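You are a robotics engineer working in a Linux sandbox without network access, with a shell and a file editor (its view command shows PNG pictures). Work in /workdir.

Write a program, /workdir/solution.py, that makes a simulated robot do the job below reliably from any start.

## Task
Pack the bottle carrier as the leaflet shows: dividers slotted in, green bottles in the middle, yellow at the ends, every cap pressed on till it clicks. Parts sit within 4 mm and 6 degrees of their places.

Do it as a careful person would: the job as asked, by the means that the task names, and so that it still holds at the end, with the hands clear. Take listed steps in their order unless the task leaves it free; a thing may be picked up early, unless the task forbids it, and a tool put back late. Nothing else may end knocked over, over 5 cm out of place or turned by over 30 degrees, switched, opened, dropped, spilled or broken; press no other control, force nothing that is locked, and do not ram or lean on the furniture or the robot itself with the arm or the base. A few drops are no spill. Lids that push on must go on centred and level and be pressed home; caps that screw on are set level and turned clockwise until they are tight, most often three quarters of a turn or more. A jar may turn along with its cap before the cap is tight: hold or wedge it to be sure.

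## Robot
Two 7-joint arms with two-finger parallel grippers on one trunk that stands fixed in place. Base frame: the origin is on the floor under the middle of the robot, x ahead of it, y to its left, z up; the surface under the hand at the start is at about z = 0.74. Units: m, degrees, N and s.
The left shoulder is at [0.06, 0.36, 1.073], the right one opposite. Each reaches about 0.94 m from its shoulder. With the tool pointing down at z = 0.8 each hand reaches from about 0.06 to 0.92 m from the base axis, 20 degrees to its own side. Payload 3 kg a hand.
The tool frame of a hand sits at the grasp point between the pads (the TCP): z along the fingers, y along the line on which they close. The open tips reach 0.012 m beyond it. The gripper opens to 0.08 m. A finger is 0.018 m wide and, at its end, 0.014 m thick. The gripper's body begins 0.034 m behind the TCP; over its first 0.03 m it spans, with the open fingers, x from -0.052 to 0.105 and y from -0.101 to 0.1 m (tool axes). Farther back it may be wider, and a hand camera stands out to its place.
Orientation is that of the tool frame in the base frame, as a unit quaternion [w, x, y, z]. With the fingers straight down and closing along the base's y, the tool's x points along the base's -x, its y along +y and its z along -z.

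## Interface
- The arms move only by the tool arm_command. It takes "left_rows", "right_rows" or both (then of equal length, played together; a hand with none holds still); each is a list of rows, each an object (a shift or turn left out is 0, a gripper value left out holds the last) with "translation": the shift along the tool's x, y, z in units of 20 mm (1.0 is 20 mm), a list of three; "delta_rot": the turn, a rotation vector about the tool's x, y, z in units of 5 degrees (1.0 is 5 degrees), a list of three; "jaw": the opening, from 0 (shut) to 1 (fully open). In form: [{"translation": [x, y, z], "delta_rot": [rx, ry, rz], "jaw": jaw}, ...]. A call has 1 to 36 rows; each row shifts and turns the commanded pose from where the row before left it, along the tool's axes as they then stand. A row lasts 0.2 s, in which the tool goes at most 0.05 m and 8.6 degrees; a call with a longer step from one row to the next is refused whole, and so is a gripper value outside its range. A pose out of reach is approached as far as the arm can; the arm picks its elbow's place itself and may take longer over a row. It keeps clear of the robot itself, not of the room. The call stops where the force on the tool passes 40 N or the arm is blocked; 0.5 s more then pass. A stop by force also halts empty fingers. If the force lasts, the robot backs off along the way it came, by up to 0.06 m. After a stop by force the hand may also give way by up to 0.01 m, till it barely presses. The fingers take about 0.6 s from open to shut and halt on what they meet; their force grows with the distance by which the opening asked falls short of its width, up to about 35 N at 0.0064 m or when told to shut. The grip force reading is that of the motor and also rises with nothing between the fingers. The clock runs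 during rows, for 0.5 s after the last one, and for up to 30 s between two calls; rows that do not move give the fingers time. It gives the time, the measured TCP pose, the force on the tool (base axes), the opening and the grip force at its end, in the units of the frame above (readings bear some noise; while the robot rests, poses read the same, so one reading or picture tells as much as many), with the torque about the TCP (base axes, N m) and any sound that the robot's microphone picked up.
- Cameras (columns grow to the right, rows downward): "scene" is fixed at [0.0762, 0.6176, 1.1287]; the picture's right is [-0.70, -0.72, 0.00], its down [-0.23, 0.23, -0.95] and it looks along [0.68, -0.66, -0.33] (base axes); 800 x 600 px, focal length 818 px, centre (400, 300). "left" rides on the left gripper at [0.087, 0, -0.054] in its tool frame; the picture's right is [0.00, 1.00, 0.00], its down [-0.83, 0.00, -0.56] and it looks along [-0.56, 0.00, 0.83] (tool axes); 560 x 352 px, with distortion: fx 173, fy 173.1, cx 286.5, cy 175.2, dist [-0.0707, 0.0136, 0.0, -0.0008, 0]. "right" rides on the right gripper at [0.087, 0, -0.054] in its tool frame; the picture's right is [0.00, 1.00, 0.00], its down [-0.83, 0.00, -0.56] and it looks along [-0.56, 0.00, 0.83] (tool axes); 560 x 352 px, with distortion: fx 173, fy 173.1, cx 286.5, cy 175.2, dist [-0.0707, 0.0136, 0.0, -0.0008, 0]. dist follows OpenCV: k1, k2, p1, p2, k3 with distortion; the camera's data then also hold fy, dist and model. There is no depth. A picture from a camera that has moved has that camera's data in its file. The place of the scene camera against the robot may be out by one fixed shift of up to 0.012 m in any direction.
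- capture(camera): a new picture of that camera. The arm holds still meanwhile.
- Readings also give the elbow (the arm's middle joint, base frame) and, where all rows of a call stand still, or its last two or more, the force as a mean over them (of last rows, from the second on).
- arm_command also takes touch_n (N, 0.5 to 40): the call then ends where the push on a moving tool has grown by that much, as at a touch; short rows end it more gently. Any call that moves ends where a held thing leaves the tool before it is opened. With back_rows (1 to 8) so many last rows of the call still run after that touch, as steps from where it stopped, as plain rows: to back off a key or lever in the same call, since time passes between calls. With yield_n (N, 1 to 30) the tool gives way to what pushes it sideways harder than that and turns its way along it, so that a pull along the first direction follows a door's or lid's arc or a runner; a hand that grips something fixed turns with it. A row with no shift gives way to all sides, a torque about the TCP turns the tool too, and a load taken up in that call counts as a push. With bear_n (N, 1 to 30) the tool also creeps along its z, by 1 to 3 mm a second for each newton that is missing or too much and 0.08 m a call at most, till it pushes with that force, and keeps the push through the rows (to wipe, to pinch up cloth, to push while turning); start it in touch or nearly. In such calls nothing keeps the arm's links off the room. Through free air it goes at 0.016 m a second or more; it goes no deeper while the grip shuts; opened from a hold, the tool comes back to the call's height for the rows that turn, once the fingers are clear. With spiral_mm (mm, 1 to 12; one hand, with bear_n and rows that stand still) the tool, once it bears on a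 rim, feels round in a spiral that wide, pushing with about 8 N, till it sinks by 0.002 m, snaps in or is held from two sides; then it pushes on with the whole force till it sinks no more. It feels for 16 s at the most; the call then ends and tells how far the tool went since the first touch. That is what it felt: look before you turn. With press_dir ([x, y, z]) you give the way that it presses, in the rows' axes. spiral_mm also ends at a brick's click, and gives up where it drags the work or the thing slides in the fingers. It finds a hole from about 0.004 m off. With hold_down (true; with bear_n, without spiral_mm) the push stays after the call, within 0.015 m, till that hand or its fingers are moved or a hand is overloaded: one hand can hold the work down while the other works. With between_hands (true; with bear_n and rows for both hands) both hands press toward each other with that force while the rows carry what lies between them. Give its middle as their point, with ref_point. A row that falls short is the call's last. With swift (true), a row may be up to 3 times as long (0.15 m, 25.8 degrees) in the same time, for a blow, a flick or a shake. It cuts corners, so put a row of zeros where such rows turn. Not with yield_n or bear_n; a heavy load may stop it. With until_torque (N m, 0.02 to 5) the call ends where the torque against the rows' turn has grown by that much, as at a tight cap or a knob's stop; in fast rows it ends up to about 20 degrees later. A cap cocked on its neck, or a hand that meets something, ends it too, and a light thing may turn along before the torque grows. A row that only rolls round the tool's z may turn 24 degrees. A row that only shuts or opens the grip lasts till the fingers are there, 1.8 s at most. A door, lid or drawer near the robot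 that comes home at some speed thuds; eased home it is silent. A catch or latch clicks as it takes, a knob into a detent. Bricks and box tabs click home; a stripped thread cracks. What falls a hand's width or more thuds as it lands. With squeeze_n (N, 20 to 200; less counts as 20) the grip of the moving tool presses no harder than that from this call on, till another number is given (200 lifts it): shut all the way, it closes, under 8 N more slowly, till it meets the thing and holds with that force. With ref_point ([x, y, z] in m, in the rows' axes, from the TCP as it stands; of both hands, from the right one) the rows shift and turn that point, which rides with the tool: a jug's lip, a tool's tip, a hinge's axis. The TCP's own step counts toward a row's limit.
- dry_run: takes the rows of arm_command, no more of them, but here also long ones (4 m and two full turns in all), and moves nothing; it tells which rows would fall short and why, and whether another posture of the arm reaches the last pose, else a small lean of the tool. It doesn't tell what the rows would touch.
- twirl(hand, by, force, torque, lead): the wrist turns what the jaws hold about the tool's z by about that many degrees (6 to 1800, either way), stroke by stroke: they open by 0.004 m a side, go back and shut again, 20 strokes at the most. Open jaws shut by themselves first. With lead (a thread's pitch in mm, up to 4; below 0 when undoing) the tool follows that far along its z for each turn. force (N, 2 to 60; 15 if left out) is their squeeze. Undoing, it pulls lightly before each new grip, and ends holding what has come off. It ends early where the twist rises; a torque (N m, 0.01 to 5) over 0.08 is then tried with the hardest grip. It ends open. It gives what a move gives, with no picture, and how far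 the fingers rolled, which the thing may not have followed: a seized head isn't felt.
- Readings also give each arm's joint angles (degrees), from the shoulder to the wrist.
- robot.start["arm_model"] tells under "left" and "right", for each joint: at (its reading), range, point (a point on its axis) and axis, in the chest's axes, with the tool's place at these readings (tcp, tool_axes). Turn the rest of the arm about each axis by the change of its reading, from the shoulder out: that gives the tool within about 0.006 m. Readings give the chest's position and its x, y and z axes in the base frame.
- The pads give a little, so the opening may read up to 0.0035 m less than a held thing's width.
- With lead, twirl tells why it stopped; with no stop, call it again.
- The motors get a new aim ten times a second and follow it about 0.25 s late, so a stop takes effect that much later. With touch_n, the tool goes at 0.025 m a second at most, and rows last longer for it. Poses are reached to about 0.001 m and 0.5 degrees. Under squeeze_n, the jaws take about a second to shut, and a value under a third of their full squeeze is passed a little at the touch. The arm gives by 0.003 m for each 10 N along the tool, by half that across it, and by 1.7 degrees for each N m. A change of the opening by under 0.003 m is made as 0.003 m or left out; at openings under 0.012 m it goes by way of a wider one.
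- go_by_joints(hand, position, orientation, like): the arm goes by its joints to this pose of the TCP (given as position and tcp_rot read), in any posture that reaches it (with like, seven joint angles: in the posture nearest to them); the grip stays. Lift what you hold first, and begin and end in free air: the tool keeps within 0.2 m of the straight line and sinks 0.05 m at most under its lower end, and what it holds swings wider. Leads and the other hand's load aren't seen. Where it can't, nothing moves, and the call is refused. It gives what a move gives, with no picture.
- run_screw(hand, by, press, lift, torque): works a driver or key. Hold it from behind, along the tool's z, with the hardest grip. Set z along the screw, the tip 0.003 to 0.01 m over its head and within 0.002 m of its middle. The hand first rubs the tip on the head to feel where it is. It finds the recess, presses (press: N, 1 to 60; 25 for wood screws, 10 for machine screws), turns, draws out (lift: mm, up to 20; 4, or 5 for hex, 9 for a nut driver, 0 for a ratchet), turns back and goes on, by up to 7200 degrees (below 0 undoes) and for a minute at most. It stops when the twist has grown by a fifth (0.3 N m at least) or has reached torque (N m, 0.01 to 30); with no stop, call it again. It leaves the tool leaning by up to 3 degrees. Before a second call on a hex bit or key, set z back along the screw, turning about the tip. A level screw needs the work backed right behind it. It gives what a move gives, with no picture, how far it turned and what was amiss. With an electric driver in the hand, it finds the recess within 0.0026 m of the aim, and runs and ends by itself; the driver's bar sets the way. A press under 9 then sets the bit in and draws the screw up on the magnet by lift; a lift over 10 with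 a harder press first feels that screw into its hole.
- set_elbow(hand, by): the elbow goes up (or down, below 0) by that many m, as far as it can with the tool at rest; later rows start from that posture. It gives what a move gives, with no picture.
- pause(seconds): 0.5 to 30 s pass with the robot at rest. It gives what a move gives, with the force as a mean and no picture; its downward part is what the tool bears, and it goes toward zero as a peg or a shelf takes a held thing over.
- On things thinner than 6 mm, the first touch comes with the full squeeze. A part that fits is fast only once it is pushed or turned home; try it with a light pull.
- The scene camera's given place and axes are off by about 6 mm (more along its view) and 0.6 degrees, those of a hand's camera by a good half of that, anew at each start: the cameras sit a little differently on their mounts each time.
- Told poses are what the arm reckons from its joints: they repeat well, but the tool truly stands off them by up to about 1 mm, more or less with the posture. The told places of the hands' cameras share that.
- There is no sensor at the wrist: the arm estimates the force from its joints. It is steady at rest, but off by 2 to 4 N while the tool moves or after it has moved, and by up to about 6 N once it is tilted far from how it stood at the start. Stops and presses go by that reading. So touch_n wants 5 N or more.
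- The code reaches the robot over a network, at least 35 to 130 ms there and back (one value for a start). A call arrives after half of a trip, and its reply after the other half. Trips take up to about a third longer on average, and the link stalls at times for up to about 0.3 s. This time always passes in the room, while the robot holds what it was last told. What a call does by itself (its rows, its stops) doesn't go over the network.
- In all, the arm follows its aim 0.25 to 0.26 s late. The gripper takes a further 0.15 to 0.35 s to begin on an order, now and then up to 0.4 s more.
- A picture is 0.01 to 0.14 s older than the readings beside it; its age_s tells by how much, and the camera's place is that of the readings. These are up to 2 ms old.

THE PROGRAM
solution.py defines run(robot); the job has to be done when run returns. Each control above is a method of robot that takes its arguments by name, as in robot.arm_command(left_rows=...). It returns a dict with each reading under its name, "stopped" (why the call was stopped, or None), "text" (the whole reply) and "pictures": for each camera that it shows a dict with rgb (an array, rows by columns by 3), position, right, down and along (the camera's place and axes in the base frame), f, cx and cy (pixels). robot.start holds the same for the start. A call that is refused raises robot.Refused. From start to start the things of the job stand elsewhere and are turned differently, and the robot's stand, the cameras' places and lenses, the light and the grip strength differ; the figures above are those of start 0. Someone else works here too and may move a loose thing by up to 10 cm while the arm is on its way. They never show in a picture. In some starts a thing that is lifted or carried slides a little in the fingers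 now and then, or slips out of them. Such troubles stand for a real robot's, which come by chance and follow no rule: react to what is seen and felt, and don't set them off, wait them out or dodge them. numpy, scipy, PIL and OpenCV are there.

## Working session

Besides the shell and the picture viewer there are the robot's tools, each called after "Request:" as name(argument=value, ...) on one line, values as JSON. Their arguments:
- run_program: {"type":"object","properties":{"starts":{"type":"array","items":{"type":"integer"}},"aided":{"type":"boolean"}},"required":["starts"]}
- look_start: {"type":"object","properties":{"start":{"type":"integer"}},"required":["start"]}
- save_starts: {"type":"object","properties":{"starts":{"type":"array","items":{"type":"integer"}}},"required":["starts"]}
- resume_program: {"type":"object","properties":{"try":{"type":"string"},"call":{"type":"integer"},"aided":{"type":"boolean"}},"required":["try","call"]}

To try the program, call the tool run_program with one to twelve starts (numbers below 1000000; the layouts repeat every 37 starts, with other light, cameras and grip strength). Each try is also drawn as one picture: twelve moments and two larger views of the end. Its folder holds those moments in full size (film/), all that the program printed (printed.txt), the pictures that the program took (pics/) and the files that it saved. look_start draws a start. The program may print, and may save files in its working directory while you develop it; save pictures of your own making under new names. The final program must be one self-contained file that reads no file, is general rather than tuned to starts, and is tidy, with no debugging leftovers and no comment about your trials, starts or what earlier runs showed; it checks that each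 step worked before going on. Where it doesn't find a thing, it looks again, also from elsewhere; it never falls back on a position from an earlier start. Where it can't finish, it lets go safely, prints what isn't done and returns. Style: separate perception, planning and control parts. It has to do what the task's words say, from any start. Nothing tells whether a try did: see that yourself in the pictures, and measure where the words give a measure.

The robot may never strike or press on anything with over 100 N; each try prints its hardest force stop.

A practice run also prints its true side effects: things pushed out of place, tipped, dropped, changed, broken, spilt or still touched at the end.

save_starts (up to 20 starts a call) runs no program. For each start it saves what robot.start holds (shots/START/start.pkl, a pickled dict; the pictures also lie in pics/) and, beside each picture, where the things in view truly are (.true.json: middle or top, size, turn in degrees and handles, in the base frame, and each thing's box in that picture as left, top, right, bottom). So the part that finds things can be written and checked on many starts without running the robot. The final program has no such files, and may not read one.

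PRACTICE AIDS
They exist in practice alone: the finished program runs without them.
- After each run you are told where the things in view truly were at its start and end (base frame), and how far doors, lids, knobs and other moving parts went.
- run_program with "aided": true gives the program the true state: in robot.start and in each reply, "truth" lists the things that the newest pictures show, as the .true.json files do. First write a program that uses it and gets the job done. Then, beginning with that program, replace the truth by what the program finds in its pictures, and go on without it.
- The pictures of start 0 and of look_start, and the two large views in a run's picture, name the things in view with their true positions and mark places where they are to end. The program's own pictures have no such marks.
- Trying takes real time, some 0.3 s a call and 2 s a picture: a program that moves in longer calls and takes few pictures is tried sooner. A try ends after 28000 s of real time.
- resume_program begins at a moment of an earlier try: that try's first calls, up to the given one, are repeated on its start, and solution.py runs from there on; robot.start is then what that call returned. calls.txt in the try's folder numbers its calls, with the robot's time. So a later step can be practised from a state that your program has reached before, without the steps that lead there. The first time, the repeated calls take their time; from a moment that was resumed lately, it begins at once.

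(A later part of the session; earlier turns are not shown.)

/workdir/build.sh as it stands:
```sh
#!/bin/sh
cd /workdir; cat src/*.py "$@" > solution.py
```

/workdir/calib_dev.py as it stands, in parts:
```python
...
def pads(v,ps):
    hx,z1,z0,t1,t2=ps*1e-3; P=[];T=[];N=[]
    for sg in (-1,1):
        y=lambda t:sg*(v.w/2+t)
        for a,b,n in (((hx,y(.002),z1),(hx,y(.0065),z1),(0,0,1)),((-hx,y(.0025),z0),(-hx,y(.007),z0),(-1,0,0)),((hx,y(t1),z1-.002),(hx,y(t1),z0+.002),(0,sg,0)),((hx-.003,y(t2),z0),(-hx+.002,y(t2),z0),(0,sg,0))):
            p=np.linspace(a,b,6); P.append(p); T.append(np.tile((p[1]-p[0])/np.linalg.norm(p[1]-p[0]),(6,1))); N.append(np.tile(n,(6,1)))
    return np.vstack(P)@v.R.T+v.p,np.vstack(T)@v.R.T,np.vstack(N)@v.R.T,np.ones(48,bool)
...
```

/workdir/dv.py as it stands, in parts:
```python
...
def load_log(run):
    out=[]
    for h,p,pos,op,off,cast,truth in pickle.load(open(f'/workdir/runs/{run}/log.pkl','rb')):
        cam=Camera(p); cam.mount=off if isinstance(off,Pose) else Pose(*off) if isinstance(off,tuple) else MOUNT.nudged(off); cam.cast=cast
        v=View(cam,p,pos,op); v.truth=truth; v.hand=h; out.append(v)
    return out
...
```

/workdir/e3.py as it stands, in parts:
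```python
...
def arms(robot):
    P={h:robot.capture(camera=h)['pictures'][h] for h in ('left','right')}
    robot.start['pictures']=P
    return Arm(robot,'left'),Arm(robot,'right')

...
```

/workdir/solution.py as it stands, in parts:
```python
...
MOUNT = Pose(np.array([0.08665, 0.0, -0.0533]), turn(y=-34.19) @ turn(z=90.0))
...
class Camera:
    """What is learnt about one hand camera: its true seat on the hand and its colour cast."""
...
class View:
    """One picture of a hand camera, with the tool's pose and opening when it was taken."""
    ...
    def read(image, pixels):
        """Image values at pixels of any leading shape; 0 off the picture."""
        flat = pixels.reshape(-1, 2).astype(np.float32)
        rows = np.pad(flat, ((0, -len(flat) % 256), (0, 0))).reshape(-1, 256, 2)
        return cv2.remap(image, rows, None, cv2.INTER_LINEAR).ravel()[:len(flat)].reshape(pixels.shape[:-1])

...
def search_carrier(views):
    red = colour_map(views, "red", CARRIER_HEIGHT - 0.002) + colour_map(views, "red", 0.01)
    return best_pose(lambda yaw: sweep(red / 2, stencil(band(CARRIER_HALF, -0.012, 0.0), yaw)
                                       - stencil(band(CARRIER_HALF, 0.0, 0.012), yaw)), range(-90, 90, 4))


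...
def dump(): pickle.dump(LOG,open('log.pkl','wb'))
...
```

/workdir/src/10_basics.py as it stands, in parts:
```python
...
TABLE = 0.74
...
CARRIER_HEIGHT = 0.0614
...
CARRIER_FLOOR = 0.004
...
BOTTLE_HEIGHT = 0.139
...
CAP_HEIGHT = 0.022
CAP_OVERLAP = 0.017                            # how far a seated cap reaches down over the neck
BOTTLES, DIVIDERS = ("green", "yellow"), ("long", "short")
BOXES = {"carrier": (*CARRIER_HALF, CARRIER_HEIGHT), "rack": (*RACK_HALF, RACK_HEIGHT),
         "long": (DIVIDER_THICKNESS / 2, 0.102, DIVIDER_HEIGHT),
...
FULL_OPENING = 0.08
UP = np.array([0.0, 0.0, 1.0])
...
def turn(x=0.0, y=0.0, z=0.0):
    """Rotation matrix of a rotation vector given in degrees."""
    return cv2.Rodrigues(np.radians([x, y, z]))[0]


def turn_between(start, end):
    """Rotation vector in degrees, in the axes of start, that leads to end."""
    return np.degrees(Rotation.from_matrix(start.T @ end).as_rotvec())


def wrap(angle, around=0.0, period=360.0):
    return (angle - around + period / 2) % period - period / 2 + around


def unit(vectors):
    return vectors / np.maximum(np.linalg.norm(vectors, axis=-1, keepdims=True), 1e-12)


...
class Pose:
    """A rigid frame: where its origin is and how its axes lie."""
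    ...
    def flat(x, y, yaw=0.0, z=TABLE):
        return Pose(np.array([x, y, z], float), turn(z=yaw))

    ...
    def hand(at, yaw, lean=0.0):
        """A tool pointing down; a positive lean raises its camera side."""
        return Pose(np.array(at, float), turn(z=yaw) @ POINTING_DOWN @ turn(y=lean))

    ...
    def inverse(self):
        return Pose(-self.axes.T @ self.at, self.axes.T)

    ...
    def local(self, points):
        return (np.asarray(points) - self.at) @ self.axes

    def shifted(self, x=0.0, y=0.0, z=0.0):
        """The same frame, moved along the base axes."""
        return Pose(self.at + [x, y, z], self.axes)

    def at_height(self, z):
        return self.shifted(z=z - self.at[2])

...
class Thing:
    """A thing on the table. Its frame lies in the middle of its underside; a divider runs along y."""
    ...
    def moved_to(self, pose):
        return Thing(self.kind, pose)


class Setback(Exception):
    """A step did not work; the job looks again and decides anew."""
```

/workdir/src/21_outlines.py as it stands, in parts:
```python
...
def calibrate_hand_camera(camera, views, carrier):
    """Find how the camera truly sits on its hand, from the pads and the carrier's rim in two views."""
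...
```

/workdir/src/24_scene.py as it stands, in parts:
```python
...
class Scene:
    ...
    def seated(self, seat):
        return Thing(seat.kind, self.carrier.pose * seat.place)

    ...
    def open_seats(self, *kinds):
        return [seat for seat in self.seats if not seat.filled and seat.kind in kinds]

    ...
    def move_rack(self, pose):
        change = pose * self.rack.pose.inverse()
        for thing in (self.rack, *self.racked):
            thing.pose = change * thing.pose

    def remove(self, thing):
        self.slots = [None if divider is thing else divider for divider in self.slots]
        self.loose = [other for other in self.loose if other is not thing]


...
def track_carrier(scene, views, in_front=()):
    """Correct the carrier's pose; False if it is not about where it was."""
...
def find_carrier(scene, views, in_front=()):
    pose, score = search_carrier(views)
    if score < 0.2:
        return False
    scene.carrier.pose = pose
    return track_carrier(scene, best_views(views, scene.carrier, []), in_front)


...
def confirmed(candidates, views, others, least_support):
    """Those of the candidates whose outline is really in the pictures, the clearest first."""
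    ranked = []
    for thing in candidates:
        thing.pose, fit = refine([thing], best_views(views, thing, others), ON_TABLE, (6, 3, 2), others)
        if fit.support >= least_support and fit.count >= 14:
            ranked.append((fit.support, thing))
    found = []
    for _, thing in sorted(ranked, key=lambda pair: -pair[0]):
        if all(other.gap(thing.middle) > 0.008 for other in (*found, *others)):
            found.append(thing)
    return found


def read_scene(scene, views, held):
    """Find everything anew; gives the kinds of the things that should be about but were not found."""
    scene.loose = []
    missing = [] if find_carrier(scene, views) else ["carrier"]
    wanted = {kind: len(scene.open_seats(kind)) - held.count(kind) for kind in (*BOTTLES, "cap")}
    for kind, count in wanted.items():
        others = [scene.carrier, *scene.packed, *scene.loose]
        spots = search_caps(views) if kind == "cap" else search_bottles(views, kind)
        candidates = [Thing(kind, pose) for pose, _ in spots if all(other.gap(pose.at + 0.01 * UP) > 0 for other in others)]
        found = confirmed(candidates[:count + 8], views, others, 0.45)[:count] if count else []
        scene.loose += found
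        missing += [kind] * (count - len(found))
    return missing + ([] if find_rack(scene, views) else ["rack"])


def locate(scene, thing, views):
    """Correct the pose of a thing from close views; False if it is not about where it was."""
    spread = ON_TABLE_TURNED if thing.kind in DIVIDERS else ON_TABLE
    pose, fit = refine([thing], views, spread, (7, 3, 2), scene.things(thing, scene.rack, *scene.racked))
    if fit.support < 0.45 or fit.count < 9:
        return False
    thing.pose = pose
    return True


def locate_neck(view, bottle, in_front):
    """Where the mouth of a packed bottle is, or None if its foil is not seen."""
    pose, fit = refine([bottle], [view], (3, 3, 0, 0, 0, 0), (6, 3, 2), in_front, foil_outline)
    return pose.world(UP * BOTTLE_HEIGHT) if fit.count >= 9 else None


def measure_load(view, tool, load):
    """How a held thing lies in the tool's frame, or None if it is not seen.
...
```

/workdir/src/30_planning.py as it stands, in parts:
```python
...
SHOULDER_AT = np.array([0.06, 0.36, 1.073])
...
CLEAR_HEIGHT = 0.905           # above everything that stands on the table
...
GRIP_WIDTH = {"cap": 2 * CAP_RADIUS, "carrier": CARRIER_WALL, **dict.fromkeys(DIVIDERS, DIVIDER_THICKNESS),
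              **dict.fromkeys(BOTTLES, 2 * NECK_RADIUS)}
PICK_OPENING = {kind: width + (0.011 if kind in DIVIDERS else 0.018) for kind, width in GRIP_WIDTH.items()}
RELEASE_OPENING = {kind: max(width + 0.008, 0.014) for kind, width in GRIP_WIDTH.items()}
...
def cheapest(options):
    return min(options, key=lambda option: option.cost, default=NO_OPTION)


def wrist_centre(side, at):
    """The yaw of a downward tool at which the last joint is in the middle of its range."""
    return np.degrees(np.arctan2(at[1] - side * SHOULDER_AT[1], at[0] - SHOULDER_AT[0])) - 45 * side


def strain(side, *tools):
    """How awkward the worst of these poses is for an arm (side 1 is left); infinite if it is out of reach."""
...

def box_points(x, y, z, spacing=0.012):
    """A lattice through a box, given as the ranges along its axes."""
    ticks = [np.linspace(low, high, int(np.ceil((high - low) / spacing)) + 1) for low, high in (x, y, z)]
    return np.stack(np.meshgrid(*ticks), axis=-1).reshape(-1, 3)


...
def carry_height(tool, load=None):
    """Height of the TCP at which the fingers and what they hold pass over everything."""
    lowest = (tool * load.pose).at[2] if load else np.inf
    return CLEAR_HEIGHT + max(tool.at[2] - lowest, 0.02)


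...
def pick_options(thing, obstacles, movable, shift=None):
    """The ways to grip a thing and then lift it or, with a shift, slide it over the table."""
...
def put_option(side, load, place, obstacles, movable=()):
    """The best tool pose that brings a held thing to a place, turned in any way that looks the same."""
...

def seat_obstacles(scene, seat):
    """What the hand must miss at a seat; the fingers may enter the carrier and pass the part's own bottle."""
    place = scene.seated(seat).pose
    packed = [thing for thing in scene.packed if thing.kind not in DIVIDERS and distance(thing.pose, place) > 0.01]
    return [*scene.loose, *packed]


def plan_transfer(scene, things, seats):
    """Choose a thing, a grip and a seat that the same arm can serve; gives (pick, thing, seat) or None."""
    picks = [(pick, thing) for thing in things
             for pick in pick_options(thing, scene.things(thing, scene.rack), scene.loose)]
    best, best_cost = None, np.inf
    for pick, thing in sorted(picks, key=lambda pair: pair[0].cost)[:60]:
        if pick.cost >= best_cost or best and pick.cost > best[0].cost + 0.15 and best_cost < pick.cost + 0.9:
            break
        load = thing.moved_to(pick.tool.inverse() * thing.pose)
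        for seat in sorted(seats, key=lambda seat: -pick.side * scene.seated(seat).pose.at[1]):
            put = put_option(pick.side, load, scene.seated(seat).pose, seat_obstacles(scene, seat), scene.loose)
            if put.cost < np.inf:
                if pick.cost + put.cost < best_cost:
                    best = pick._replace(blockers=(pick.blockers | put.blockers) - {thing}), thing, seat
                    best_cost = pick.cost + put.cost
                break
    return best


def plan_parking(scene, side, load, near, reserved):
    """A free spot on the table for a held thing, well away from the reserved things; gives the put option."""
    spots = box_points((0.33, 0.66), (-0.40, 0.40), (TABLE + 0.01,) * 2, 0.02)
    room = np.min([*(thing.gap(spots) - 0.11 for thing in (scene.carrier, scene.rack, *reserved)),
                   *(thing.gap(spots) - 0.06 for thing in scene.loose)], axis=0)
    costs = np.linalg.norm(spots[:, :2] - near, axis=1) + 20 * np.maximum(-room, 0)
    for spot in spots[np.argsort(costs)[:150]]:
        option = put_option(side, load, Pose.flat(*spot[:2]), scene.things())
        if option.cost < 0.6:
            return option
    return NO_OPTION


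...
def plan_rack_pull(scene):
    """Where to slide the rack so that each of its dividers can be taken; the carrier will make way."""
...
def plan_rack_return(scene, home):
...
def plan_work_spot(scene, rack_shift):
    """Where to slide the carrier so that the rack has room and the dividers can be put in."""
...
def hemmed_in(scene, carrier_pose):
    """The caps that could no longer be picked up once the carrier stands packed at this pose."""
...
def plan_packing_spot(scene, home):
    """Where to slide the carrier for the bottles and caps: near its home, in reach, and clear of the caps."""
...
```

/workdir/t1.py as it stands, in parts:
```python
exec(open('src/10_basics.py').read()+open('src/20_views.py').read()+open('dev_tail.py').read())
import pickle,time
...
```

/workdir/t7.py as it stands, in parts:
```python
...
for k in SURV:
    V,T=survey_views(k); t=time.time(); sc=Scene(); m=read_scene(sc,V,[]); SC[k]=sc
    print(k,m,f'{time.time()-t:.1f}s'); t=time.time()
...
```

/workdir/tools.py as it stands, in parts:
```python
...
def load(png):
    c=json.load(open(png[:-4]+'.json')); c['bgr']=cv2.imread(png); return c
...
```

```bash
cd /workdir && cat > src/40_control.py <<'EOF'
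# ======================================================================================
# Control
# ======================================================================================

TRAVEL_STEP, SLOW_STEP, LAST_STEP, TURN_STEP = 0.04, 0.015, 0.004, 8.0       # per row
ROWS_PER_CALL = 36
GENTLE, FIRM = 7.0, 30.0                                                     # pushes in N


class Arm:
    """Moves one arm, and keeps track of the pose that its rows have commanded and of what it holds."""

    def __init__(self, robot, name):
        self.robot, self.name = robot, name
        self.side = 1 if name == "left" else -1
        self.reply = robot.start
        self.aim = self.pose
        self.load = None       # the held thing, with its pose in the tool's frame
        self.camera = Camera(robot.start["pictures"][name])

    def reading(self, what):
        return self.reply[f"{self.name}_{what}"]

    @property
    def pose(self):
        axes = Rotation.from_quat(np.roll(self.reading("tcp_rot"), -1)).as_matrix()
        return Pose(np.array(self.reading("position")), axes)

    @property
    def opening(self):
        return self.reading("gripper_width")

    @property
    def held(self):
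        """The load, with its pose in the base frame."""
        return self.load.moved_to(self.pose * self.load.pose)

    @property
    def heard_click(self):
        return any(sound in str(self.reply.get("heard")) for sound in ("snap", "click"))

    def view_of(self, picture):
        return View(self.camera, picture, self.reading("position"), self.opening)

    def look(self):
        return self.view_of(self.robot.capture(camera=self.name)["pictures"][self.name])

    def _path(self, start, end, step):
        """Poses from start to end; the turn about the vertical goes the way that the wrist allows."""
        first, last = (wrap(pose.yaw, wrist_centre(self.side, pose.at)) for pose in (start, end))
        rest = turn(z=-first) @ start.axes
        lean = turn_between(rest, turn(z=-last) @ end.axes)
        length = np.linalg.norm(end.at - start.at)
        angle = abs(last - first) + np.linalg.norm(lean)
        count = max(1, int(np.ceil(max(length / step, angle / TURN_STEP) - 1e-6)))
        shares = np.linspace(0, 1, count + 1)[1:]
        if length / count > 2 * LAST_STEP:
            shares = np.insert(shares, -1, 1 - LAST_STEP / length)
        return [Pose(start.at + s * (end.at - start.at), turn(z=first + s * (last - first)) @ rest @ turn(*(s * lean)))
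                for s in shares]

    def _send(self, rows, **options):
        """Play rows and keep the reckoned aim near the readings; False if the arm did not get to it."""
        self.reply = self.robot.arm_command(**{f"{self.name}_rows": rows}, **options)
        pose = self.pose
        miss, twist = pose.at - self.aim.at, turn_between(self.aim.axes, pose.axes)
        arrived = not self.reply["stopped"] and "out of reach" not in self.reply["text"] and np.linalg.norm(miss) < 0.015
        if not arrived or "bear_n" in options:
            self.aim = pose
        elif np.linalg.norm(self.reading("ft_force")) < GENTLE:
            self.aim = Pose(self.aim.at + 0.4 * miss, self.aim.axes @ turn(*(0.4 * twist)))
        if self.load and self.opening < GRIP_WIDTH[self.load.kind] / 3:
            kind, self.load = self.load.kind, None
            raise Setback(f"the {NAMES[kind]} slipped out of the {self.name} hand")
        return arrived

    def try_move(self, *goals, step=TRAVEL_STEP, opening=None, **options):
        """Go through the goals in straight lines; False if stopped on the way."""
        poses = []
        for goal in goals:
            poses += self._path(poses[-1] if poses else self.aim, goal, step)
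        for first in range(0, len(poses), ROWS_PER_CALL):
            rows = []
            for pose in poses[first:first + ROWS_PER_CALL]:
                rows.append({"translation": (self.aim.local(pose.at) / 0.02).tolist(),
                             "delta_rot": (turn_between(self.aim.axes, pose.axes) / 5).tolist()})
                self.aim = pose
            if opening is not None:
                rows[0]["jaw"] = opening / FULL_OPENING
            if not self._send(rows, **options):
                return False
        return True

    def move(self, *goals, **options):
        if not self.try_move(*goals, **options):
            raise Setback(f"the {self.name} arm was stopped: {self.reply['stopped'] or 'out of reach'}")

    def rise(self):
        """Go straight up till the hand and its load pass over everything; the first bit slowly."""
        height = carry_height(self.aim, self.load)
        if self.aim.at[2] < height - 0.003:
            self.move(self.aim.at_height(height), step=SLOW_STEP)

    def travel(self, goal, opening=None):
        """Go up, across, and down to the goal, feeling for a touch on the way down."""
        self.rise()
        above = goal.at_height(max(goal.at[2], carry_height(goal, self.load)))
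        self.move(above, opening=opening)
        if goal.at[2] < above.at[2] - 0.001:
            self.lower(goal)

    def lower(self, goal):
        self.move(goal, step=SLOW_STEP, touch_n=GENTLE + 1)

    def settle(self, goal, tolerance=0.0003):
        """Come down on the goal in short steps, again and again until the reading agrees sideways."""
        bias = np.zeros(3)
        for _ in range(4):
            self.move(goal.shifted(*(bias + 0.005 * UP)), goal.shifted(*bias), step=0.005)
            miss = (goal.at - self.pose.at) * [1, 1, 0]
            if np.linalg.norm(miss) < tolerance:
                break
            bias = 0.4 * miss

    def push(self, goal, force, beyond=0.008):
        """Go down to and past the goal until the push has grown to this force; gives the height left above it."""
        self.try_move(goal.shifted(z=-beyond), step=LAST_STEP if force < FIRM else LAST_STEP / 2, touch_n=force)
        return self.pose.at[2] - goal.at[2]

    def set_opening(self, opening):
        self._send([{"jaw": opening / FULL_OPENING}])

    def grip(self, kind):
        """Shut the fingers; if they do not meet a thing of this kind, open them again."""
        self.set_opening(0.0)
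        if not -0.002 < self.opening - GRIP_WIDTH[kind] < 0.003:
            self.set_opening(PICK_OPENING[kind])
            raise Setback(f"the {self.name} hand did not get hold of the {NAMES[kind]}")

    def release(self, kind):
        self.load = None
        self.set_opening(RELEASE_OPENING[kind])
        self.rise()
EOF
python3 - <<'EOF'
def sub(f,a,b):
    s=open(f).read(); assert s.count(a)==1,(f,a,s.count(a)); open(f,'w').write(s.replace(a,b))
sub('src/10_basics.py','''BOXES = {''','''NAMES = {"green": "green bottle", "yellow": "yellow bottle", "long": "long divider", "short": "short divider",
         "cap": "cap", "carrier": "carrier", "rack": "divider rack"}
BOXES = {''')
sub('src/24_scene.py','''ON_TABLE, (6, 3, 2), others)
        if fit.support >= least''','''ON_TABLE, (10, 6, 4, 3), others)
        if fit.support >= least''')
sub('src/24_scene.py','''def read_scene(scene, views, held):''','''def read_scene(scene, views):''')
sub('src/24_scene.py','''len(scene.open_seats(kind)) - held.count(kind) for''','''len(scene.open_seats(kind)) for''')
sub('src/24_scene.py','''spread, (7, 3, 2), scene.things(thing, scene.rack, *scene.racked))''','''spread, (9, 5, 3), scene.things(thing, scene.rack, *scene.racked))''')
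sub('src/30_planning.py','''def box_points(''','''def within_reach(side, tool):
    """The pose, drawn toward the arm's shoulder as far as is needed to reach it with ease."""
    inward = unit((SHOULDER_AT * [1, side, 1] - tool.at) * [1, 1, 0])
    poses = [tool.shifted(*(length * inward)) for length in np.arange(0.0, 0.3, 0.01)]
    return next((pose for pose in poses if strain(side, pose) < 0.5), poses[-1])


def box_points(''')
sub('src/30_planning.py','''def seat_obstacles(''','''def as_gripped(tool, thing):
    """How a standing thing lies in the tool's frame once the jaws have centred it and turned it to the pads."""
    pose = tool.inverse() * Pose(thing.pose.at, turn(z=tool.yaw + 90 * (thing.kind in DIVIDERS)))
    return thing.moved_to(Pose(pose.at * [1, 0, 1], pose.axes))


def tool_for(place, load, like):
    """The tool pose that brings a held thing to a place, turned as much like another as its shape allows."""
    spin = (like * load.pose).yaw - place.yaw
    return place * Pose.flat(0, 0, 180 * round(spin / 180) if load.kind in DIVIDERS else spin, 0) * load.pose.inverse()


def seat_obstacles(''')
sub('src/30_planning.py','''        load = thing.moved_to(pick.tool.inverse() * thing.pose)
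''','''        load = as_gripped(pick.tool, thing)
''')
sub('src/30_planning.py','''def plan_parking(''','''def plan_clearing(scene, things):
    """Which of these things, or of those in their way, to move first; gives (pick, thing) or None."""
    for _ in range(4):
        picks = [(cheapest(pick_options(thing, scene.things(thing, scene.rack), scene.loose)), thing) for thing in things]
        pick, thing = min(picks, key=lambda pair: pair[0].cost)
        if not pick.blockers:
            return (pick, thing) if pick.tool else None
        things = pick.blockers
    return None


def plan_parking(''')
EOF
cat > src/50_job.py <<'EOF'
# ======================================================================================
# The job
# ======================================================================================

MOST_SETBACKS = 25
HOVER = 0.042          # of the TCP over a cap or a neck when its place is measured
REST = (0.42, 0.42, 1.15)
# Viewpoints of the left hand (x, y, z, yaw); those of the right hand are their mirror images.
VIEWPOINTS = ((0.68, 0.03, 1.02, 0), (0.74, 0.20, 1.03, 0), (0.70, 0.40, 1.03, 0), (0.42, 0.33, 1.05, 0))
MORE_VIEWPOINTS = ((0.52, 0.10, 1.00, 0), (0.72, 0.14, 0.98, -90), (0.76, 0.32, 0.98, -70), (0.56, 0.36, 0.98, 40))


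class Job:
    def __init__(self, robot):
        self.robot = robot
        self.arms = {arm.side: arm for arm in (Arm(robot, "left"), Arm(robot, "right"))}
        self.scene = Scene()
        self.homes = {}
        self.calibrated = self.surveyed = self.rack_returned = self.carrier_returned = self.inspected = False

    # ---- Looking

    def rest(self, arm):
        goal = Pose.hand(np.multiply(REST, (1, arm.side, 1)), 0)
        if np.linalg.norm(arm.aim.at - goal.at) > 0.02:
            arm.travel(goal)

    def use(self, side):
        """The arm of this side, with the other one out of its way."""
        self.rest(self.arms[-side])
        return self.arms[side]

    def look_from(self, side, pose):
        arm = self.use(side)
        arm.travel(within_reach(side, pose))
        return arm.look()

    def look_round(self, viewpoints):
        return [self.look_from(side, Pose.hand((x, side * y, z), side * yaw))
                for side in (1, -1) for x, y, z, yaw in viewpoints]

    def calibrate(self):
        carrier = self.scene.carrier
        views = [arm.look() for arm in self.arms.values()]
        if search_carrier(views)[1] < 0.2:
            views += self.look_round(VIEWPOINTS[:2])
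        carrier.pose = search_carrier(views)[0]
        for side, arm in self.arms.items():
            views = [self.look_from(side, Pose.hand(carrier.pose.at + offset, yaw))
                     for offset, yaw in (((0.06, 0, 0.23), 0), ((0, -0.02 * side, 0.22), -90 * side))]
            carrier.pose = search_carrier(views)[0]
            carrier.pose, fit = calibrate_hand_camera(arm.camera, views, carrier)
            if fit.support < 0.8:
                arm.camera.mount = MOUNT
                raise Setback("the carrier was not seen clearly")
        self.calibrated = True

    def survey(self):
        views = self.look_round(VIEWPOINTS)
        missing = read_scene(self.scene, views)
        if missing:
            missing = read_scene(self.scene, views + self.look_round(MORE_VIEWPOINTS))
        if missing:
            raise Setback("not found: " + ", ".join(NAMES[kind] for kind in missing))
        self.homes = self.homes or {"carrier": self.scene.carrier.pose, "rack": self.scene.rack.pose}
        self.surveyed = True

    def follow_carrier(self, arm, view):
        in_front = [arm.held] if arm.load else []
        if not track_carrier(self.scene, [view], in_front):
            self.surveyed = False
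            views = [view] + [self.look_from(arm.side, Pose.hand((x, arm.side * y, z + 0.04), 0))
                              for x, y, z, _ in VIEWPOINTS[:2]]
            find_carrier(self.scene, views)
            raise Setback("the carrier is not where it was")

    def check_load(self, arm, view):
        """Correct how the load lies in the hand if it has slid."""
        pose = measure_load(view, arm.pose, arm.load)
        if pose is None:
            raise Setback(f"the {NAMES[arm.load.kind]} is not seen in the {arm.name} hand")
        change = arm.load.pose.inverse() * pose
        if arm.load.kind in BOTTLES:
            arm.load.pose = pose

    # ---- Taking and sliding

    def reach_for(self, pick, thing):
        """Bring the fingers round a thing, checking from close by where it really is, and shut them."""
        scene, arm = self.scene, self.use(pick.side)
        grip = thing.pose.inverse() * pick.tool
        views = []
        if thing.kind in DIVIDERS:
            views.append(self.look_from(arm.side, Pose.hand(thing.pose.at, wrap(thing.pose.yaw, 0, 180))
                                        .at_height(CLEAR_HEIGHT + 0.02)))
        arm.travel(pick.tool.at_height(carry_height(pick.tool)), PICK_OPENING[thing.kind])
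        views.append(arm.look())
        found = track_carrier(scene, views) if thing is scene.carrier else locate(scene, thing, views)
        if found and thing.kind == "cap":
            arm.lower((thing.pose * grip).at_height(TABLE + CAP_HEIGHT + HOVER))
            found = locate(scene, thing, [arm.look()])
        if not found:
            raise Setback(f"the {NAMES[thing.kind]} is not where it was")
        arm.lower(thing.pose * grip)
        arm.grip(thing.kind)
        return arm

    def take(self, pick, thing):
        arm = self.reach_for(pick, thing)
        arm.load = as_gripped(arm.pose, thing)
        self.scene.remove(thing)
        arm.rise()
        return arm

    def clear_away(self, things, reserved=()):
        """Move one of these things to a free spot."""
        scene = self.scene
        plan = plan_clearing(scene, things)
        if plan is None:
            raise Setback("what is in the way cannot be gripped")
        self.park(self.take(*plan), [*reserved, Thing("carrier", self.homes["carrier"])])

    def park(self, arm, reserved):
        put = plan_parking(self.scene, arm.side, arm.load, arm.pose.xy, reserved)
        if put.tool is None:
            raise Setback("there is no free spot on the table")
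        arm.travel(put.tool.shifted(z=0.015))
        arm.push(put.tool, GENTLE)
        thing = Thing(arm.load.kind, Pose.flat(*arm.held.pose.xy, arm.held.pose.yaw))
        self.scene.loose.append(thing)
        arm.release(thing.kind)
        if not locate(self.scene, thing, [arm.look()]):
            raise Setback(f"the {NAMES[thing.kind]} does not stand where it was put")

    def slide(self, slide, body):
        """Carry out a slide of the carrier or the rack; False if something had to be cleared away first."""
        scene = self.scene
        if slide.handle is None:
            return True
        if slide.blockers:
            self.clear_away(slide.blockers, [body.moved_to(body.pose.shifted(*slide.shift))])
            return False
        arm = self.reach_for(slide.pick, slide.handle)
        start = arm.pose.at
        arm.try_move(arm.aim.shifted(*slide.shift), step=SLOW_STEP, touch_n=2 * GENTLE)
        moved = body.pose.shifted(*((arm.pose.at - start) * [1, 1, 0]))
        arm.release(slide.handle.kind)
        if body is scene.carrier:
            body.pose = moved
            self.follow_carrier(arm, arm.look())
        else:
            scene.move_rack(moved)
        return True

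    # ---- Putting parts in

    def bring_to(self, arm, seat):
        """Carry the load to above its seat and look there."""
        scene = self.scene
        put = put_option(arm.side, arm.load, scene.seated(seat).pose, seat_obstacles(scene, seat))
        if put.tool is None:
            self.park(arm, [])
            raise Setback(f"the {arm.name} hand cannot get to the place of the {NAMES[seat.kind]}")
        arm.travel(put.tool.at_height(carry_height(put.tool, arm.load)))
        view = arm.look()
        self.check_load(arm, view)
        self.follow_carrier(arm, view)
        return view

    def insert(self, arm, seat):
        """Lower a divider into its slots or a bottle into its cell."""
        scene = self.scene
        depth = CARRIER_HEIGHT - CARRIER_FLOOR
        self.bring_to(arm, seat)
        for offset in ((0, 0), (0, 0), (0.0015, 0), (-0.0015, 0), (0, 0.002), (0, -0.002)):
            arm.lower(tool_for(scene.seated(seat).pose, arm.load, arm.aim).shifted(z=depth + 0.012))
            view = arm.look()
            self.check_load(arm, view)
            self.follow_carrier(arm, view)
            tool = tool_for(scene.seated(seat).pose * Pose.flat(*offset, 0, 0), arm.load, arm.aim)
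            arm.settle(tool.shifted(z=depth + 0.004), 0.0004 if seat.kind in DIVIDERS else 0.001)
            left = arm.push(tool, GENTLE)
            if 0.003 < left < 0.02:
                left = arm.push(tool, 2 * GENTLE)
            if left < 0.006:
                seat.filled = True
                return arm.release(seat.kind)
            arm.move(arm.aim.at_height(tool.at[2] + depth + 0.012), step=SLOW_STEP)
        raise Setback(f"the {NAMES[seat.kind]} does not go in")

    def put_cap_on(self, arm, seat):
        scene = self.scene
        view = self.bring_to(arm, seat)
        bottle = Thing("green", (scene.carrier.pose * seat.place).at_height(TABLE + CARRIER_FLOOR))
        for offset in ((0, 0), (0.0012, 0), (-0.0012, 0), (0, 0.0012), (0, -0.0012), (0.0024, 0), (-0.0024, 0)):
            mouth = locate_neck(view, bottle, [arm.held])
            if mouth is None:
                raise Setback("the neck of a bottle is not seen")
            tool = tool_for(Pose(mouth), arm.load, arm.aim) * Pose.flat(*offset, 0, 0)
            arm.settle(tool.shifted(z=0.003))
            home = tool.shifted(z=-CAP_OVERLAP)
            if arm.push(home, GENTLE) < CAP_OVERLAP / 2:
                clicked = arm.heard_click
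                arm.push(home, FIRM, 0.03)
                clicked |= arm.heard_click
                seat.filled = True
                arm.release("cap")
                if not clicked:
                    print("no click")
                return
            arm.rise()
            view = arm.look()
        raise Setback("the cap does not go on")

    def deliver(self, arm, seat):
        (self.put_cap_on if seat.kind == "cap" else self.insert)(arm, seat)

    def transfer(self, things, seats):
        plan = plan_transfer(self.scene, things, seats)
        if plan is None:
            return self.clear_away(things)
        pick, thing, seat = plan
        if pick.blockers:
            return self.clear_away(pick.blockers, [thing])
        self.deliver(self.take(pick, thing), seat)

    # ---- The order of the work

    def divider_step(self, seat):
        scene = self.scene
        if len(scene.racked) == 4:
            pull = plan_rack_pull(scene)
            if pull.shift is None:
                raise Setback("the dividers are out of reach")
            making_way = plan_work_spot(scene, pull.shift)
            if making_way.handle:
                return self.slide(making_way, scene.carrier)
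            if pull.handle:
                return self.slide(pull, scene.rack)
        if len(scene.racked) == 1 and not self.rack_returned:
            self.rack_returned = self.slide(plan_rack_return(scene, self.homes["rack"]), scene.rack)
            return
        self.transfer([divider for divider in scene.racked if divider.kind == seat.kind][-1:], [seat])

    def step(self):
        """Do the next thing that is due; False when nothing is left."""
        scene = self.scene
        seat = next((seat for seat in scene.seats if not seat.filled), None)
        holder = next((arm for arm in self.arms.values() if arm.load), None)
        if not self.calibrated:
            self.calibrate()
        elif holder:
            if seat.kind == holder.load.kind:
                self.deliver(holder, seat)
            else:
                self.park(holder, [])
        elif not self.surveyed:
            self.survey()
        elif seat is None:
            return False
        elif seat.kind in DIVIDERS:
            self.divider_step(seat)
        elif not self.carrier_returned:
            self.carrier_returned = self.slide(plan_packing_spot(scene, self.homes["carrier"]), scene.carrier)
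        elif seat.kind in BOTTLES and hemmed_in(scene, scene.carrier.pose):
            self.clear_away(hemmed_in(scene, scene.carrier.pose))
        else:
            self.transfer([thing for thing in scene.loose if thing.kind == seat.kind], scene.open_seats(seat.kind))
        return True

    def work(self):
        for _ in range(MOST_SETBACKS):
            try:
                while self.step():
                    pass
                break
            except Setback as setback:
                print(f"Looking again: {setback}.")
                self.surveyed = False
        for arm in self.arms.values():
            self.rest(arm)


def run(robot):
    Job(robot).work()
EOF
cat > dev_tail.py <<'EOF'


# ---------------- dev only
import pickle, traceback
np.set_printoptions(precision=1,suppress=True,linewidth=200)
LOG=[]; STATE={'truth':None,'prev':None,'n':0}
LF=open('log.txt','w')
def log(*a): print(*a,file=LF,flush=True)
def both(*a): print(*a); log(*a)
def tpose(x): return np.array(x['centre'])
def _look(self):
    g=self.robot.capture(camera=self.name); T=g.get('truth'); STATE['n']+=1
    p=g['pictures'][self.name]
    LOG.append((self.name,p,self.reading('position'),self.opening,(self.camera.mount.at,self.camera.mount.axes),self.camera.cast,T,
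                (self.load.kind,self.load.pose.at,self.load.pose.axes) if self.load else None))
    line=f'  look {len(LOG)-1} call {STATE["n"]} {self.name} {self.pose.at*1e3} yaw {self.pose.yaw:.0f}'
    if T:
        held=None
        if self.load:
            h=self.held; held=min(range(len(T)),key=lambda i:np.linalg.norm(tpose(T[i])-h.middle)); x=T[held]
            if np.linalg.norm(tpose(x)-h.middle)<0.03: line+=f' held[{held}] true-believed {(tpose(x)-h.middle)@self.pose.axes*1e3} tilt {x["tilt"]} ({h.pose.tilt:.1f})'
            else: held=None
        P=STATE['truth']
        if P and len(P)==len(T):
            for i,(a,b) in enumerate(zip(P,T)):
                d=np.linalg.norm(tpose(a)-tpose(b))
                if i!=held and a['name']==b['name'] and d>0.0035: line+=f'\n      moved [{i}] {b["name"]} {tpose(a)*1e3}->{tpose(b)*1e3} tilt {b["tilt"]} yaw {b["yaw"]}'
        STATE['truth']=T
    log(line)
    return self.view_of(p)
Arm.look=_look
_send0=Arm._send
def _send(self,rows,**o):
    STATE['n']+=1
    try: return _send0(self,rows,**o)
    finally:
        r=self.reply
        ex=[l for l in r['text'].split('\n') if not any(l.startswith(k) for k in ('t:','left_','right_','chest','left joint','right joint','truth'))]
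        if r['stopped'] or r.get('heard') or 'out of reach' in r['text']:
            log(f'    call {STATE["n"]} t={r["t"]} {self.name} {o} at {self.pose.at*1e3} F {np.array(self.reading("ft_force"))} w {self.opening} {str(ex)[:300]}')
Arm._send=_send
def near_truth(th):
    T=STATE['truth']
    if not T: return ''
    x=min(T,key=lambda x:np.linalg.norm(tpose(x)-th.middle)); d=tpose(x)-th.middle
    return f'true-est {d*1e3} dyaw {wrap(x["yaw"]+90-th.pose.yaw,0,180):.1f}' if np.linalg.norm(d)<0.03 else ''
_refine=refine
def refine(*a,**k):
    r=_refine(*a,**k); STATE['fit']=r[1]; return r
def fitinfo(): f=STATE['fit']; return f'sup {f.support:.2f} n {f.count} v {f.values}'
def trace(name,info):
    f=globals()[name]
    def g(*a,**k):
        r=f(*a,**k); log('   ',name,info(r,*a,**k)); return r
    globals()[name]=g
trace('locate',lambda r,s,t,v:f'{t.kind} {r} {fitinfo()} {near_truth(t)}')
trace('track_carrier',lambda r,s,*a:f'{r} {fitinfo()} {s.carrier.pose.xy*1e3} {s.carrier.pose.yaw:.1f}')
trace('locate_neck',lambda r,v,b,f:f'{fitinfo()} '+(near_truth(b.moved_to(Pose(r-UP*BOTTLE_HEIGHT))) if r is not None else 'None'))
trace('measure_load',lambda r,v,t,l:f'{l.kind} {fitinfo()} '+(near_truth(l.moved_to(t*r)) if r is not None else 'None'))
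trace('read_scene',lambda r,s,v:f'missing {r} carrier {s.carrier.pose.xy*1e3} rack {s.rack.pose.xy*1e3} {s.rack.pose.yaw:.1f} '+' '.join(f'{t.kind[0]}{t.pose.xy*1e3}' for t in s.loose))
trace('calibrate_hand_camera',lambda r,*a:f'{r[1].support:.2f} {r[1].values}')
def desc(x):
    if isinstance(x,Thing): return f'{x.kind}{x.pose.xy*1e3}'
    if isinstance(x,Arm): return x.name
    if isinstance(x,Seat): return f'seat:{x.kind}{x.place.xy*1e3}'
    if isinstance(x,Option): return f'opt({x.cost:.1f},{x.side},yaw {x.tool.yaw:.0f},lean {180-x.tool.tilt:.0f})'
    if isinstance(x,Slide): return f'slide({x.cost:.1f},{None if x.shift is None else x.shift*1e3},{[desc(b) for b in x.blockers]})'
    if isinstance(x,(list,frozenset,tuple)): return str([desc(b) for b in x])
    return str(x)
def step_trace(name):
    f=getattr(Job,name)
    def g(self,*a,**k):
        log(f'{name} [call {STATE["n"]}]',*map(desc,a))
        try: return f(self,*a,**k)
        except Setback as e:
            if not getattr(e,'told',0): e.told=1; both(f'!! call {STATE["n"]} look {len(LOG)-1} in {name}: {e}')
            raise
    setattr(Job,name,g)
for n in ('calibrate','survey','take','clear_away','park','slide','insert','put_cap_on'): step_trace(n)
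_push=Arm.push
def _p(self,goal,force,*a):
    r=_push(self,goal,force,*a); log(f'    push {force} left {r*1e3:.1f} side {(self.pose.at-goal.at)[:2]*1e3}'); return r
Arm.push=_p
MOST_SETBACKS=5
def run(robot):
    try: Job(robot).work()
    except Exception: both(traceback.format_exc())
    finally:
        both('calls',STATE['n'],'looks',len(LOG)); pickle.dump(LOG,open('log.pkl','wb'))
EOF
./build.sh dev_tail.py && python3 -c "
import py_compile; py_compile.compile('solution.py',doraise=True)" && python3 -m pyflakes solution.py 2>&1 | head; sed -i 's/for h,p,pos,op,off,cast,truth in/for h,p,pos,op,off,cast,truth,*more in/; s/v.hand=h; out/v.hand=h; v.load=Thing(more[0][0],Pose(*more[0][1:])) if more and more[0] else None; out/' dv.py; sed -i 's/read_scene(sc,V,\[\])/read_scene(sc,V)/' t7.py; python3 t7.py 2>&1 | tail -20
```

```text
python3.13: No module named pyflakes
  pack 0.12 [-0.02  0.  ] [] [] 0.3s
   gL0.0 gL0.0 gR0.0 gR0.0 yL0.0 yL0.2 yR0.4 yL0.8 cL0.0 cR0.0 cL0.0 cL0.0 cL0.0 cR0.0 cR0.0 cL0.3 6.2s
50 [] 4.1s
  rack 1.45 [-0.06  0.04  0.  ] [] 3.3s
  work 0.42 [-0.04 -0.04  0.  ] [] 1.1s
  back 0.59 [ 0.05 -0.04  0.  ] [] 0.5s
  pack 0.31 [ 0.   -0.04] [] [] 0.4s
   gR0.0 gR0.1 gL0.0 gL0.2 yR0.0 yL0.0 yR0.3 yL0.9 cR0.0 cL0.0 cR0.0 cR0.0 cR0.0 cL0.0 cL0.0 cL0.2 6.9s
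52 [] 4.3s
  rack 1.01 [-0.06 -0.03  0.  ] [] 2.6s
  work 0.42 [-0.06 -0.02  0.  ] [] 0.7s
  back 0.45 [0.06 0.03 0.  ] [] 0.6s
  pack 0.32 [-0.02  0.  ] [] [] 0.4s
   gR0.0 gL0.0 gR0.2 gL0.1 yR0.0 yR0.0 yL0.0 yL0.1 cR0.0 cL0.0 cR0.0 cR0.0 cR0.0 cL0.0 cL0.1 cR0.5 6.2s
53 [] 4.3s
  rack 1.64 [-0.06  0.    0.  ] [] 3.5s
  work 0.36 [-0.04  0.    0.  ] [] 0.9s
  back 0.66 [ 0.06 -0.01  0.  ] [] 0.5s
  pack 0.30 [ 0.   -0.02] [] [] 0.4s
   gL0.0 gL0.0 gR0.0 gR0.7 yL0.0 yL0.0 yR0.0 yR0.6 cL0.0 cR0.0 cL0.0 cL0.0 cL0.0 cR0.0 cL0.0 cR0.0 6.4s
```

Request:
run_program(starts=[0,2,3,5], aided=true)

```text
start 0: the program ran to its end; ended at 289 s after 156 calls; force stops 0; side effects: none; picture: runs/014_start0/film.png
truly, at the start (base frame, m): long divider middle [0.889, -0.022, 0.773], turned -88.0 degrees; short divider middle [0.787, -0.025, 0.773], turned -88.0 degrees; short divider middle [0.821, -0.024, 0.773], turned -88.0 degrees; short divider middle [0.855, -0.023, 0.773], turned -88.0 degrees; refill bottle middle [0.718, 0.194, 0.809], turned -72.0 degrees; refill bottle middle [0.832, 0.122, 0.809], turned -29.0 degrees; refill bottle middle [0.685, 0.331, 0.809], turned -15.0 degrees; refill bottle middle [0.792, 0.323, 0.809], turned 78.0 degrees; refill bottle middle [0.74, -0.179, 0.809], turned 96.0 degrees; refill bottle middle [0.847, -0.21, 0.809], turned 169.0 degrees; refill bottle middle [0.689, -0.318, 0.809], turned -164.0 degrees; refill bottle middle [0.803, -0.325, 0.809], turned -103.0 degrees; bottle cap middle [0.588, 0.014, 0.751], turned 177.0 degrees; bottle cap middle [0.549, 0.225, 0.751], turned 131.0 degrees; bottle cap middle [0.572, 0.167, 0.751], turned -39.0 degrees; bottle cap middle [0.584, 0.365, 0.751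], turned -23.0 degrees
truly, at the end (base frame, m): long divider middle [0.889, -0.022, 0.773], turned -88.0 degrees; short divider middle [0.787, -0.025, 0.773], turned -88.0 degrees; short divider middle [0.821, -0.024, 0.773], turned -88.0 degrees; short divider middle [0.855, -0.023, 0.773], turned -88.0 degrees; refill bottle middle [0.718, 0.194, 0.809], turned -72.0 degrees; refill bottle middle [0.832, 0.122, 0.809], turned -29.0 degrees; refill bottle middle [0.685, 0.331, 0.809], turned -15.0 degrees; refill bottle middle [0.792, 0.323, 0.809], turned 78.0 degrees; refill bottle middle [0.74, -0.179, 0.809], turned 96.0 degrees; refill bottle middle [0.847, -0.21, 0.809], turned 169.0 degrees; refill bottle middle [0.689, -0.318, 0.809], turned -164.0 degrees; refill bottle middle [0.803, -0.325, 0.809], turned -103.0 degrees; bottle cap middle [0.427, 0.02, 0.751], turned -78.0 degrees; bottle cap middle [0.549, 0.225, 0.751], turned 131.0 degrees; bottle cap middle [0.572, 0.167, 0.751], turned -39.0 degrees; bottle cap middle [0.584, 0.365, 0.751], turned -23.0 degrees
!! call 58 look 19 in take: the right hand did not get hold of the yellow bottle
Looking again: the right hand did not get hold of the yellow bottle.
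!! call 82 look 28 in take: the right hand did not get hold of the yellow bottle
Looking again: the right hand did not get hold of the yellow bottle.
!! call 106 look 37 in take: the right hand did not get hold of the yellow bottle
Looking again: the right hand did not get hold of the yellow bottle.
!! call 130 look 46 in take: the right hand did not get hold of the yellow bottle
Looking again: the right hand did not get hold of the yellow bottle.
!! call 154 look 55 in take: the right hand did not get hold of the yellow bottle
Looking again: the right hand did not get hold of the yellow bottle.
calls 156 looks 56

start 2: the program ran to its end; ended at 440 s after 232 calls; force stops 0; side effects: none; picture: runs/014_start2/film.png
truly, at the start (base frame, m): long divider middle [0.833, -0.024, 0.773], turned -89.0 degrees; short divider middle [0.731, -0.025, 0.773], turned -89.0 degrees; short divider middle [0.765, -0.025, 0.773], turned -89.0 degrees; short divider middle [0.799, -0.024, 0.773], turned -89.0 degrees; refill bottle middle [0.706, 0.13, 0.809], turned -91.0 degrees; refill bottle middle [0.807, 0.139, 0.809], turned -151.0 degrees; refill bottle middle [0.669, 0.237, 0.809], turned 44.0 degrees; refill bottle middle [0.823, 0.228, 0.809], turned 47.0 degrees; refill bottle middle [0.615, -0.226, 0.809], turned 85.0 degrees; refill bottle middle [0.747, -0.244, 0.809], turned 147.0 degrees; refill bottle middle [0.606, -0.351, 0.809], turned -146.0 degrees; refill bottle middle [0.706, -0.401, 0.809], turned -142.0 degrees; bottle cap middle [0.492, -0.005, 0.751], turned -139.0 degrees; bottle cap middle [0.576, 0.122, 0.751], turned -55.0 degrees; bottle cap middle [0.64, 0.148, 0.751], turned 96.0 degrees; bottle cap middle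 [0.452, 0.148, 0.751], turned -167.0 degrees
truly, at the end (base frame, m): long divider middle [0.642, -0.051, 0.772], turned -90.0 degrees; short divider middle [0.641, -0.103, 0.772], turned 179.0 degrees; short divider middle [0.642, 0.0, 0.772], turned 180.0 degrees; short divider middle [0.642, -0.051, 0.772], turned 179.0 degrees; refill bottle middle [0.706, 0.13, 0.809], turned -91.0 degrees; refill bottle middle [0.807, 0.139, 0.809], turned -151.0 degrees; refill bottle middle [0.669, 0.237, 0.809], turned 44.0 degrees; refill bottle middle [0.823, 0.228, 0.809], turned 47.0 degrees; refill bottle middle [0.615, -0.226, 0.809], turned 85.0 degrees; refill bottle middle [0.747, -0.244, 0.809], turned 147.0 degrees; refill bottle middle [0.606, -0.351, 0.809], turned -146.0 degrees; refill bottle middle [0.706, -0.401, 0.809], turned -142.0 degrees; bottle cap middle [0.492, -0.005, 0.751], turned -139.0 degrees; bottle cap middle [0.576, 0.122, 0.751], turned -55.0 degrees; bottle cap middle [0.64, 0.148, 0.751], turned 96.0 degrees; bottle cap middle [0.452, 0.148, 0.751], turned -167.0 degrees
!! call 134 look 38 in take: the right hand did not get hold of the green bottle
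Looking again: the right hand did not get hold of the green bottle.
!! call 158 look 47 in take: the right hand did not get hold of the green bottle
Looking again: the right hand did not get hold of the green bottle.
!! call 182 look 56 in take: the right hand did not get hold of the green bottle
Looking again: the right hand did not get hold of the green bottle.
!! call 206 look 65 in take: the right hand did not get hold of the green bottle
Looking again: the right hand did not get hold of the green bottle.
!! call 230 look 74 in take: the right hand did not get hold of the green bottle
Looking again: the right hand did not get hold of the green bottle.
calls 232 looks 75

start 3: the program ran to its end; ended at 439 s after 228 calls; force stops 0; side effects: none; picture: runs/014_start3/film.png
truly, at the start (base frame, m): long divider middle [0.846, 0.001, 0.773], turned -87.0 degrees; short divider middle [0.744, -0.004, 0.773], turned -87.0 degrees; short divider middle [0.778, -0.002, 0.773], turned -87.0 degrees; short divider middle [0.812, 0.0, 0.773], turned -87.0 degrees; refill bottle middle [0.774, 0.119, 0.809], turned -117.0 degrees; refill bottle middle [0.735, 0.203, 0.809], turned -52.0 degrees; refill bottle middle [0.645, 0.324, 0.809], turned 23.0 degrees; refill bottle middle [0.811, 0.283, 0.809], turned 49.0 degrees; refill bottle middle [0.628, -0.192, 0.809], turned 113.0 degrees; refill bottle middle [0.824, -0.15, 0.809], turned 166.0 degrees; refill bottle middle [0.655, -0.286, 0.809], turned -153.0 degrees; refill bottle middle [0.815, -0.245, 0.809], turned -151.0 degrees; bottle cap middle [0.66, 0.192, 0.751], turned 41.0 degrees; bottle cap middle [0.551, 0.212, 0.751], turned 110.0 degrees; bottle cap middle [0.442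, 0.247, 0.751], turned -123.0 degrees; bottle cap middle [0.625, 0.254, 0.751], turned 103.0 degrees
truly, at the end (base frame, m): long divider middle [0.623, 0.0, 0.772], turned -91.0 degrees; short divider middle [0.622, -0.052, 0.772], turned 179.0 degrees; short divider middle [0.624, 0.051, 0.772], turned -1.0 degrees; short divider middle [0.623, 0.0, 0.772], turned 179.0 degrees; refill bottle middle [0.774, 0.119, 0.809], turned -117.0 degrees; refill bottle middle [0.735, 0.203, 0.809], turned -52.0 degrees; refill bottle middle [0.645, 0.324, 0.809], turned 23.0 degrees; refill bottle middle [0.811, 0.283, 0.809], turned 49.0 degrees; refill bottle middle [0.628, -0.192, 0.809], turned 113.0 degrees; refill bottle middle [0.824, -0.15, 0.809], turned 166.0 degrees; refill bottle middle [0.655, -0.286, 0.809], turned -153.0 degrees; refill bottle middle [0.815, -0.245, 0.809], turned -151.0 degrees; bottle cap middle [0.66, 0.192, 0.751], turned 41.0 degrees; bottle cap middle [0.551, 0.212, 0.751], turned 110.0 degrees; bottle cap middle [0.442, 0.247, 0.751], turned -123.0 degrees; bottle cap middle [0.625, 0.254, 0.751], turned 103.0 degrees
!! call 91 look 29 in insert: the short divider is not seen in the left hand
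Looking again: the short divider is not seen in the left hand.
!! call 131 look 43 in take: the short divider is not where it was
Looking again: the short divider is not where it was.
!! call 160 look 55 in insert: the short divider is not seen in the right hand
Looking again: the short divider is not seen in the right hand.
!! call 202 look 68 in take: the right hand did not get hold of the green bottle
Looking again: the right hand did not get hold of the green bottle.
!! call 226 look 77 in take: the right hand did not get hold of the green bottle
Looking again: the right hand did not get hold of the green bottle.
calls 228 looks 78

start 5: the program ran to its end; ended at 322 s after 170 calls; force stops 0; side effects: none; picture: runs/014_start5/film.png
truly, at the start (base frame, m): long divider middle [0.867, -0.001, 0.773], turned -90.0 degrees; short divider middle [0.765, -0.001, 0.773], turned -90.0 degrees; short divider middle [0.799, -0.001, 0.773], turned -90.0 degrees; short divider middle [0.833, -0.001, 0.773], turned -90.0 degrees; refill bottle middle [0.63, 0.163, 0.809], turned 129.0 degrees; refill bottle middle [0.797, 0.118, 0.809], turned -28.0 degrees; refill bottle middle [0.808, 0.204, 0.809], turned -27.0 degrees; refill bottle middle [0.752, 0.295, 0.809], turned 68.0 degrees; refill bottle middle [0.632, -0.157, 0.809], turned 99.0 degrees; refill bottle middle [0.781, -0.137, 0.809], turned 159.0 degrees; refill bottle middle [0.638, -0.328, 0.809], turned -163.0 degrees; refill bottle middle [0.682, -0.248, 0.809], turned -92.0 degrees; bottle cap middle [0.481, 0.03, 0.751], turned -25.0 degrees; bottle cap middle [0.529, 0.106, 0.751], turned -138.0 degrees; bottle cap middle [0.513, 0.182, 0.751], turned 127.0 degrees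; bottle cap middle [0.562, 0.396, 0.751], turned 15.0 degrees
truly, at the end (base frame, m): long divider middle [0.867, -0.001, 0.773], turned -90.0 degrees; short divider middle [0.765, -0.001, 0.773], turned -90.0 degrees; short divider middle [0.799, -0.001, 0.773], turned -90.0 degrees; short divider middle [0.833, -0.001, 0.773], turned -90.0 degrees; refill bottle middle [0.63, 0.163, 0.809], turned 129.0 degrees; refill bottle middle [0.797, 0.118, 0.809], turned -28.0 degrees; refill bottle middle [0.808, 0.204, 0.809], turned -27.0 degrees; refill bottle middle [0.752, 0.295, 0.809], turned 68.0 degrees; refill bottle middle [0.632, -0.157, 0.809], turned 99.0 degrees; refill bottle middle [0.781, -0.137, 0.809], turned 159.0 degrees; refill bottle middle [0.638, -0.328, 0.809], turned -163.0 degrees; refill bottle middle [0.682, -0.248, 0.809], turned -92.0 degrees; bottle cap middle [0.35, 0.019, 0.751], turned -100.0 degrees; bottle cap middle [0.428, 0.2, 0.751], turned 147.0 degrees; bottle cap middle [0.513, 0.182, 0.751], turned 127.0 degrees; bottle cap middle [0.562, 0.396, 0.751], turned 15.0 degrees
!! call 72 look 22 in take: the left hand did not get hold of the yellow bottle
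Looking again: the left hand did not get hold of the yellow bottle.
!! call 96 look 31 in take: the left hand did not get hold of the yellow bottle
Looking again: the left hand did not get hold of the yellow bottle.
!! call 120 look 40 in take: the left hand did not get hold of the yellow bottle
Looking again: the left hand did not get hold of the yellow bottle.
!! call 144 look 49 in take: the left hand did not get hold of the yellow bottle
Looking again: the left hand did not get hold of the yellow bottle.
!! call 168 look 58 in take: the left hand did not get hold of the yellow bottle
Looking again: the left hand did not get hold of the yellow bottle.
calls 170 looks 59
```

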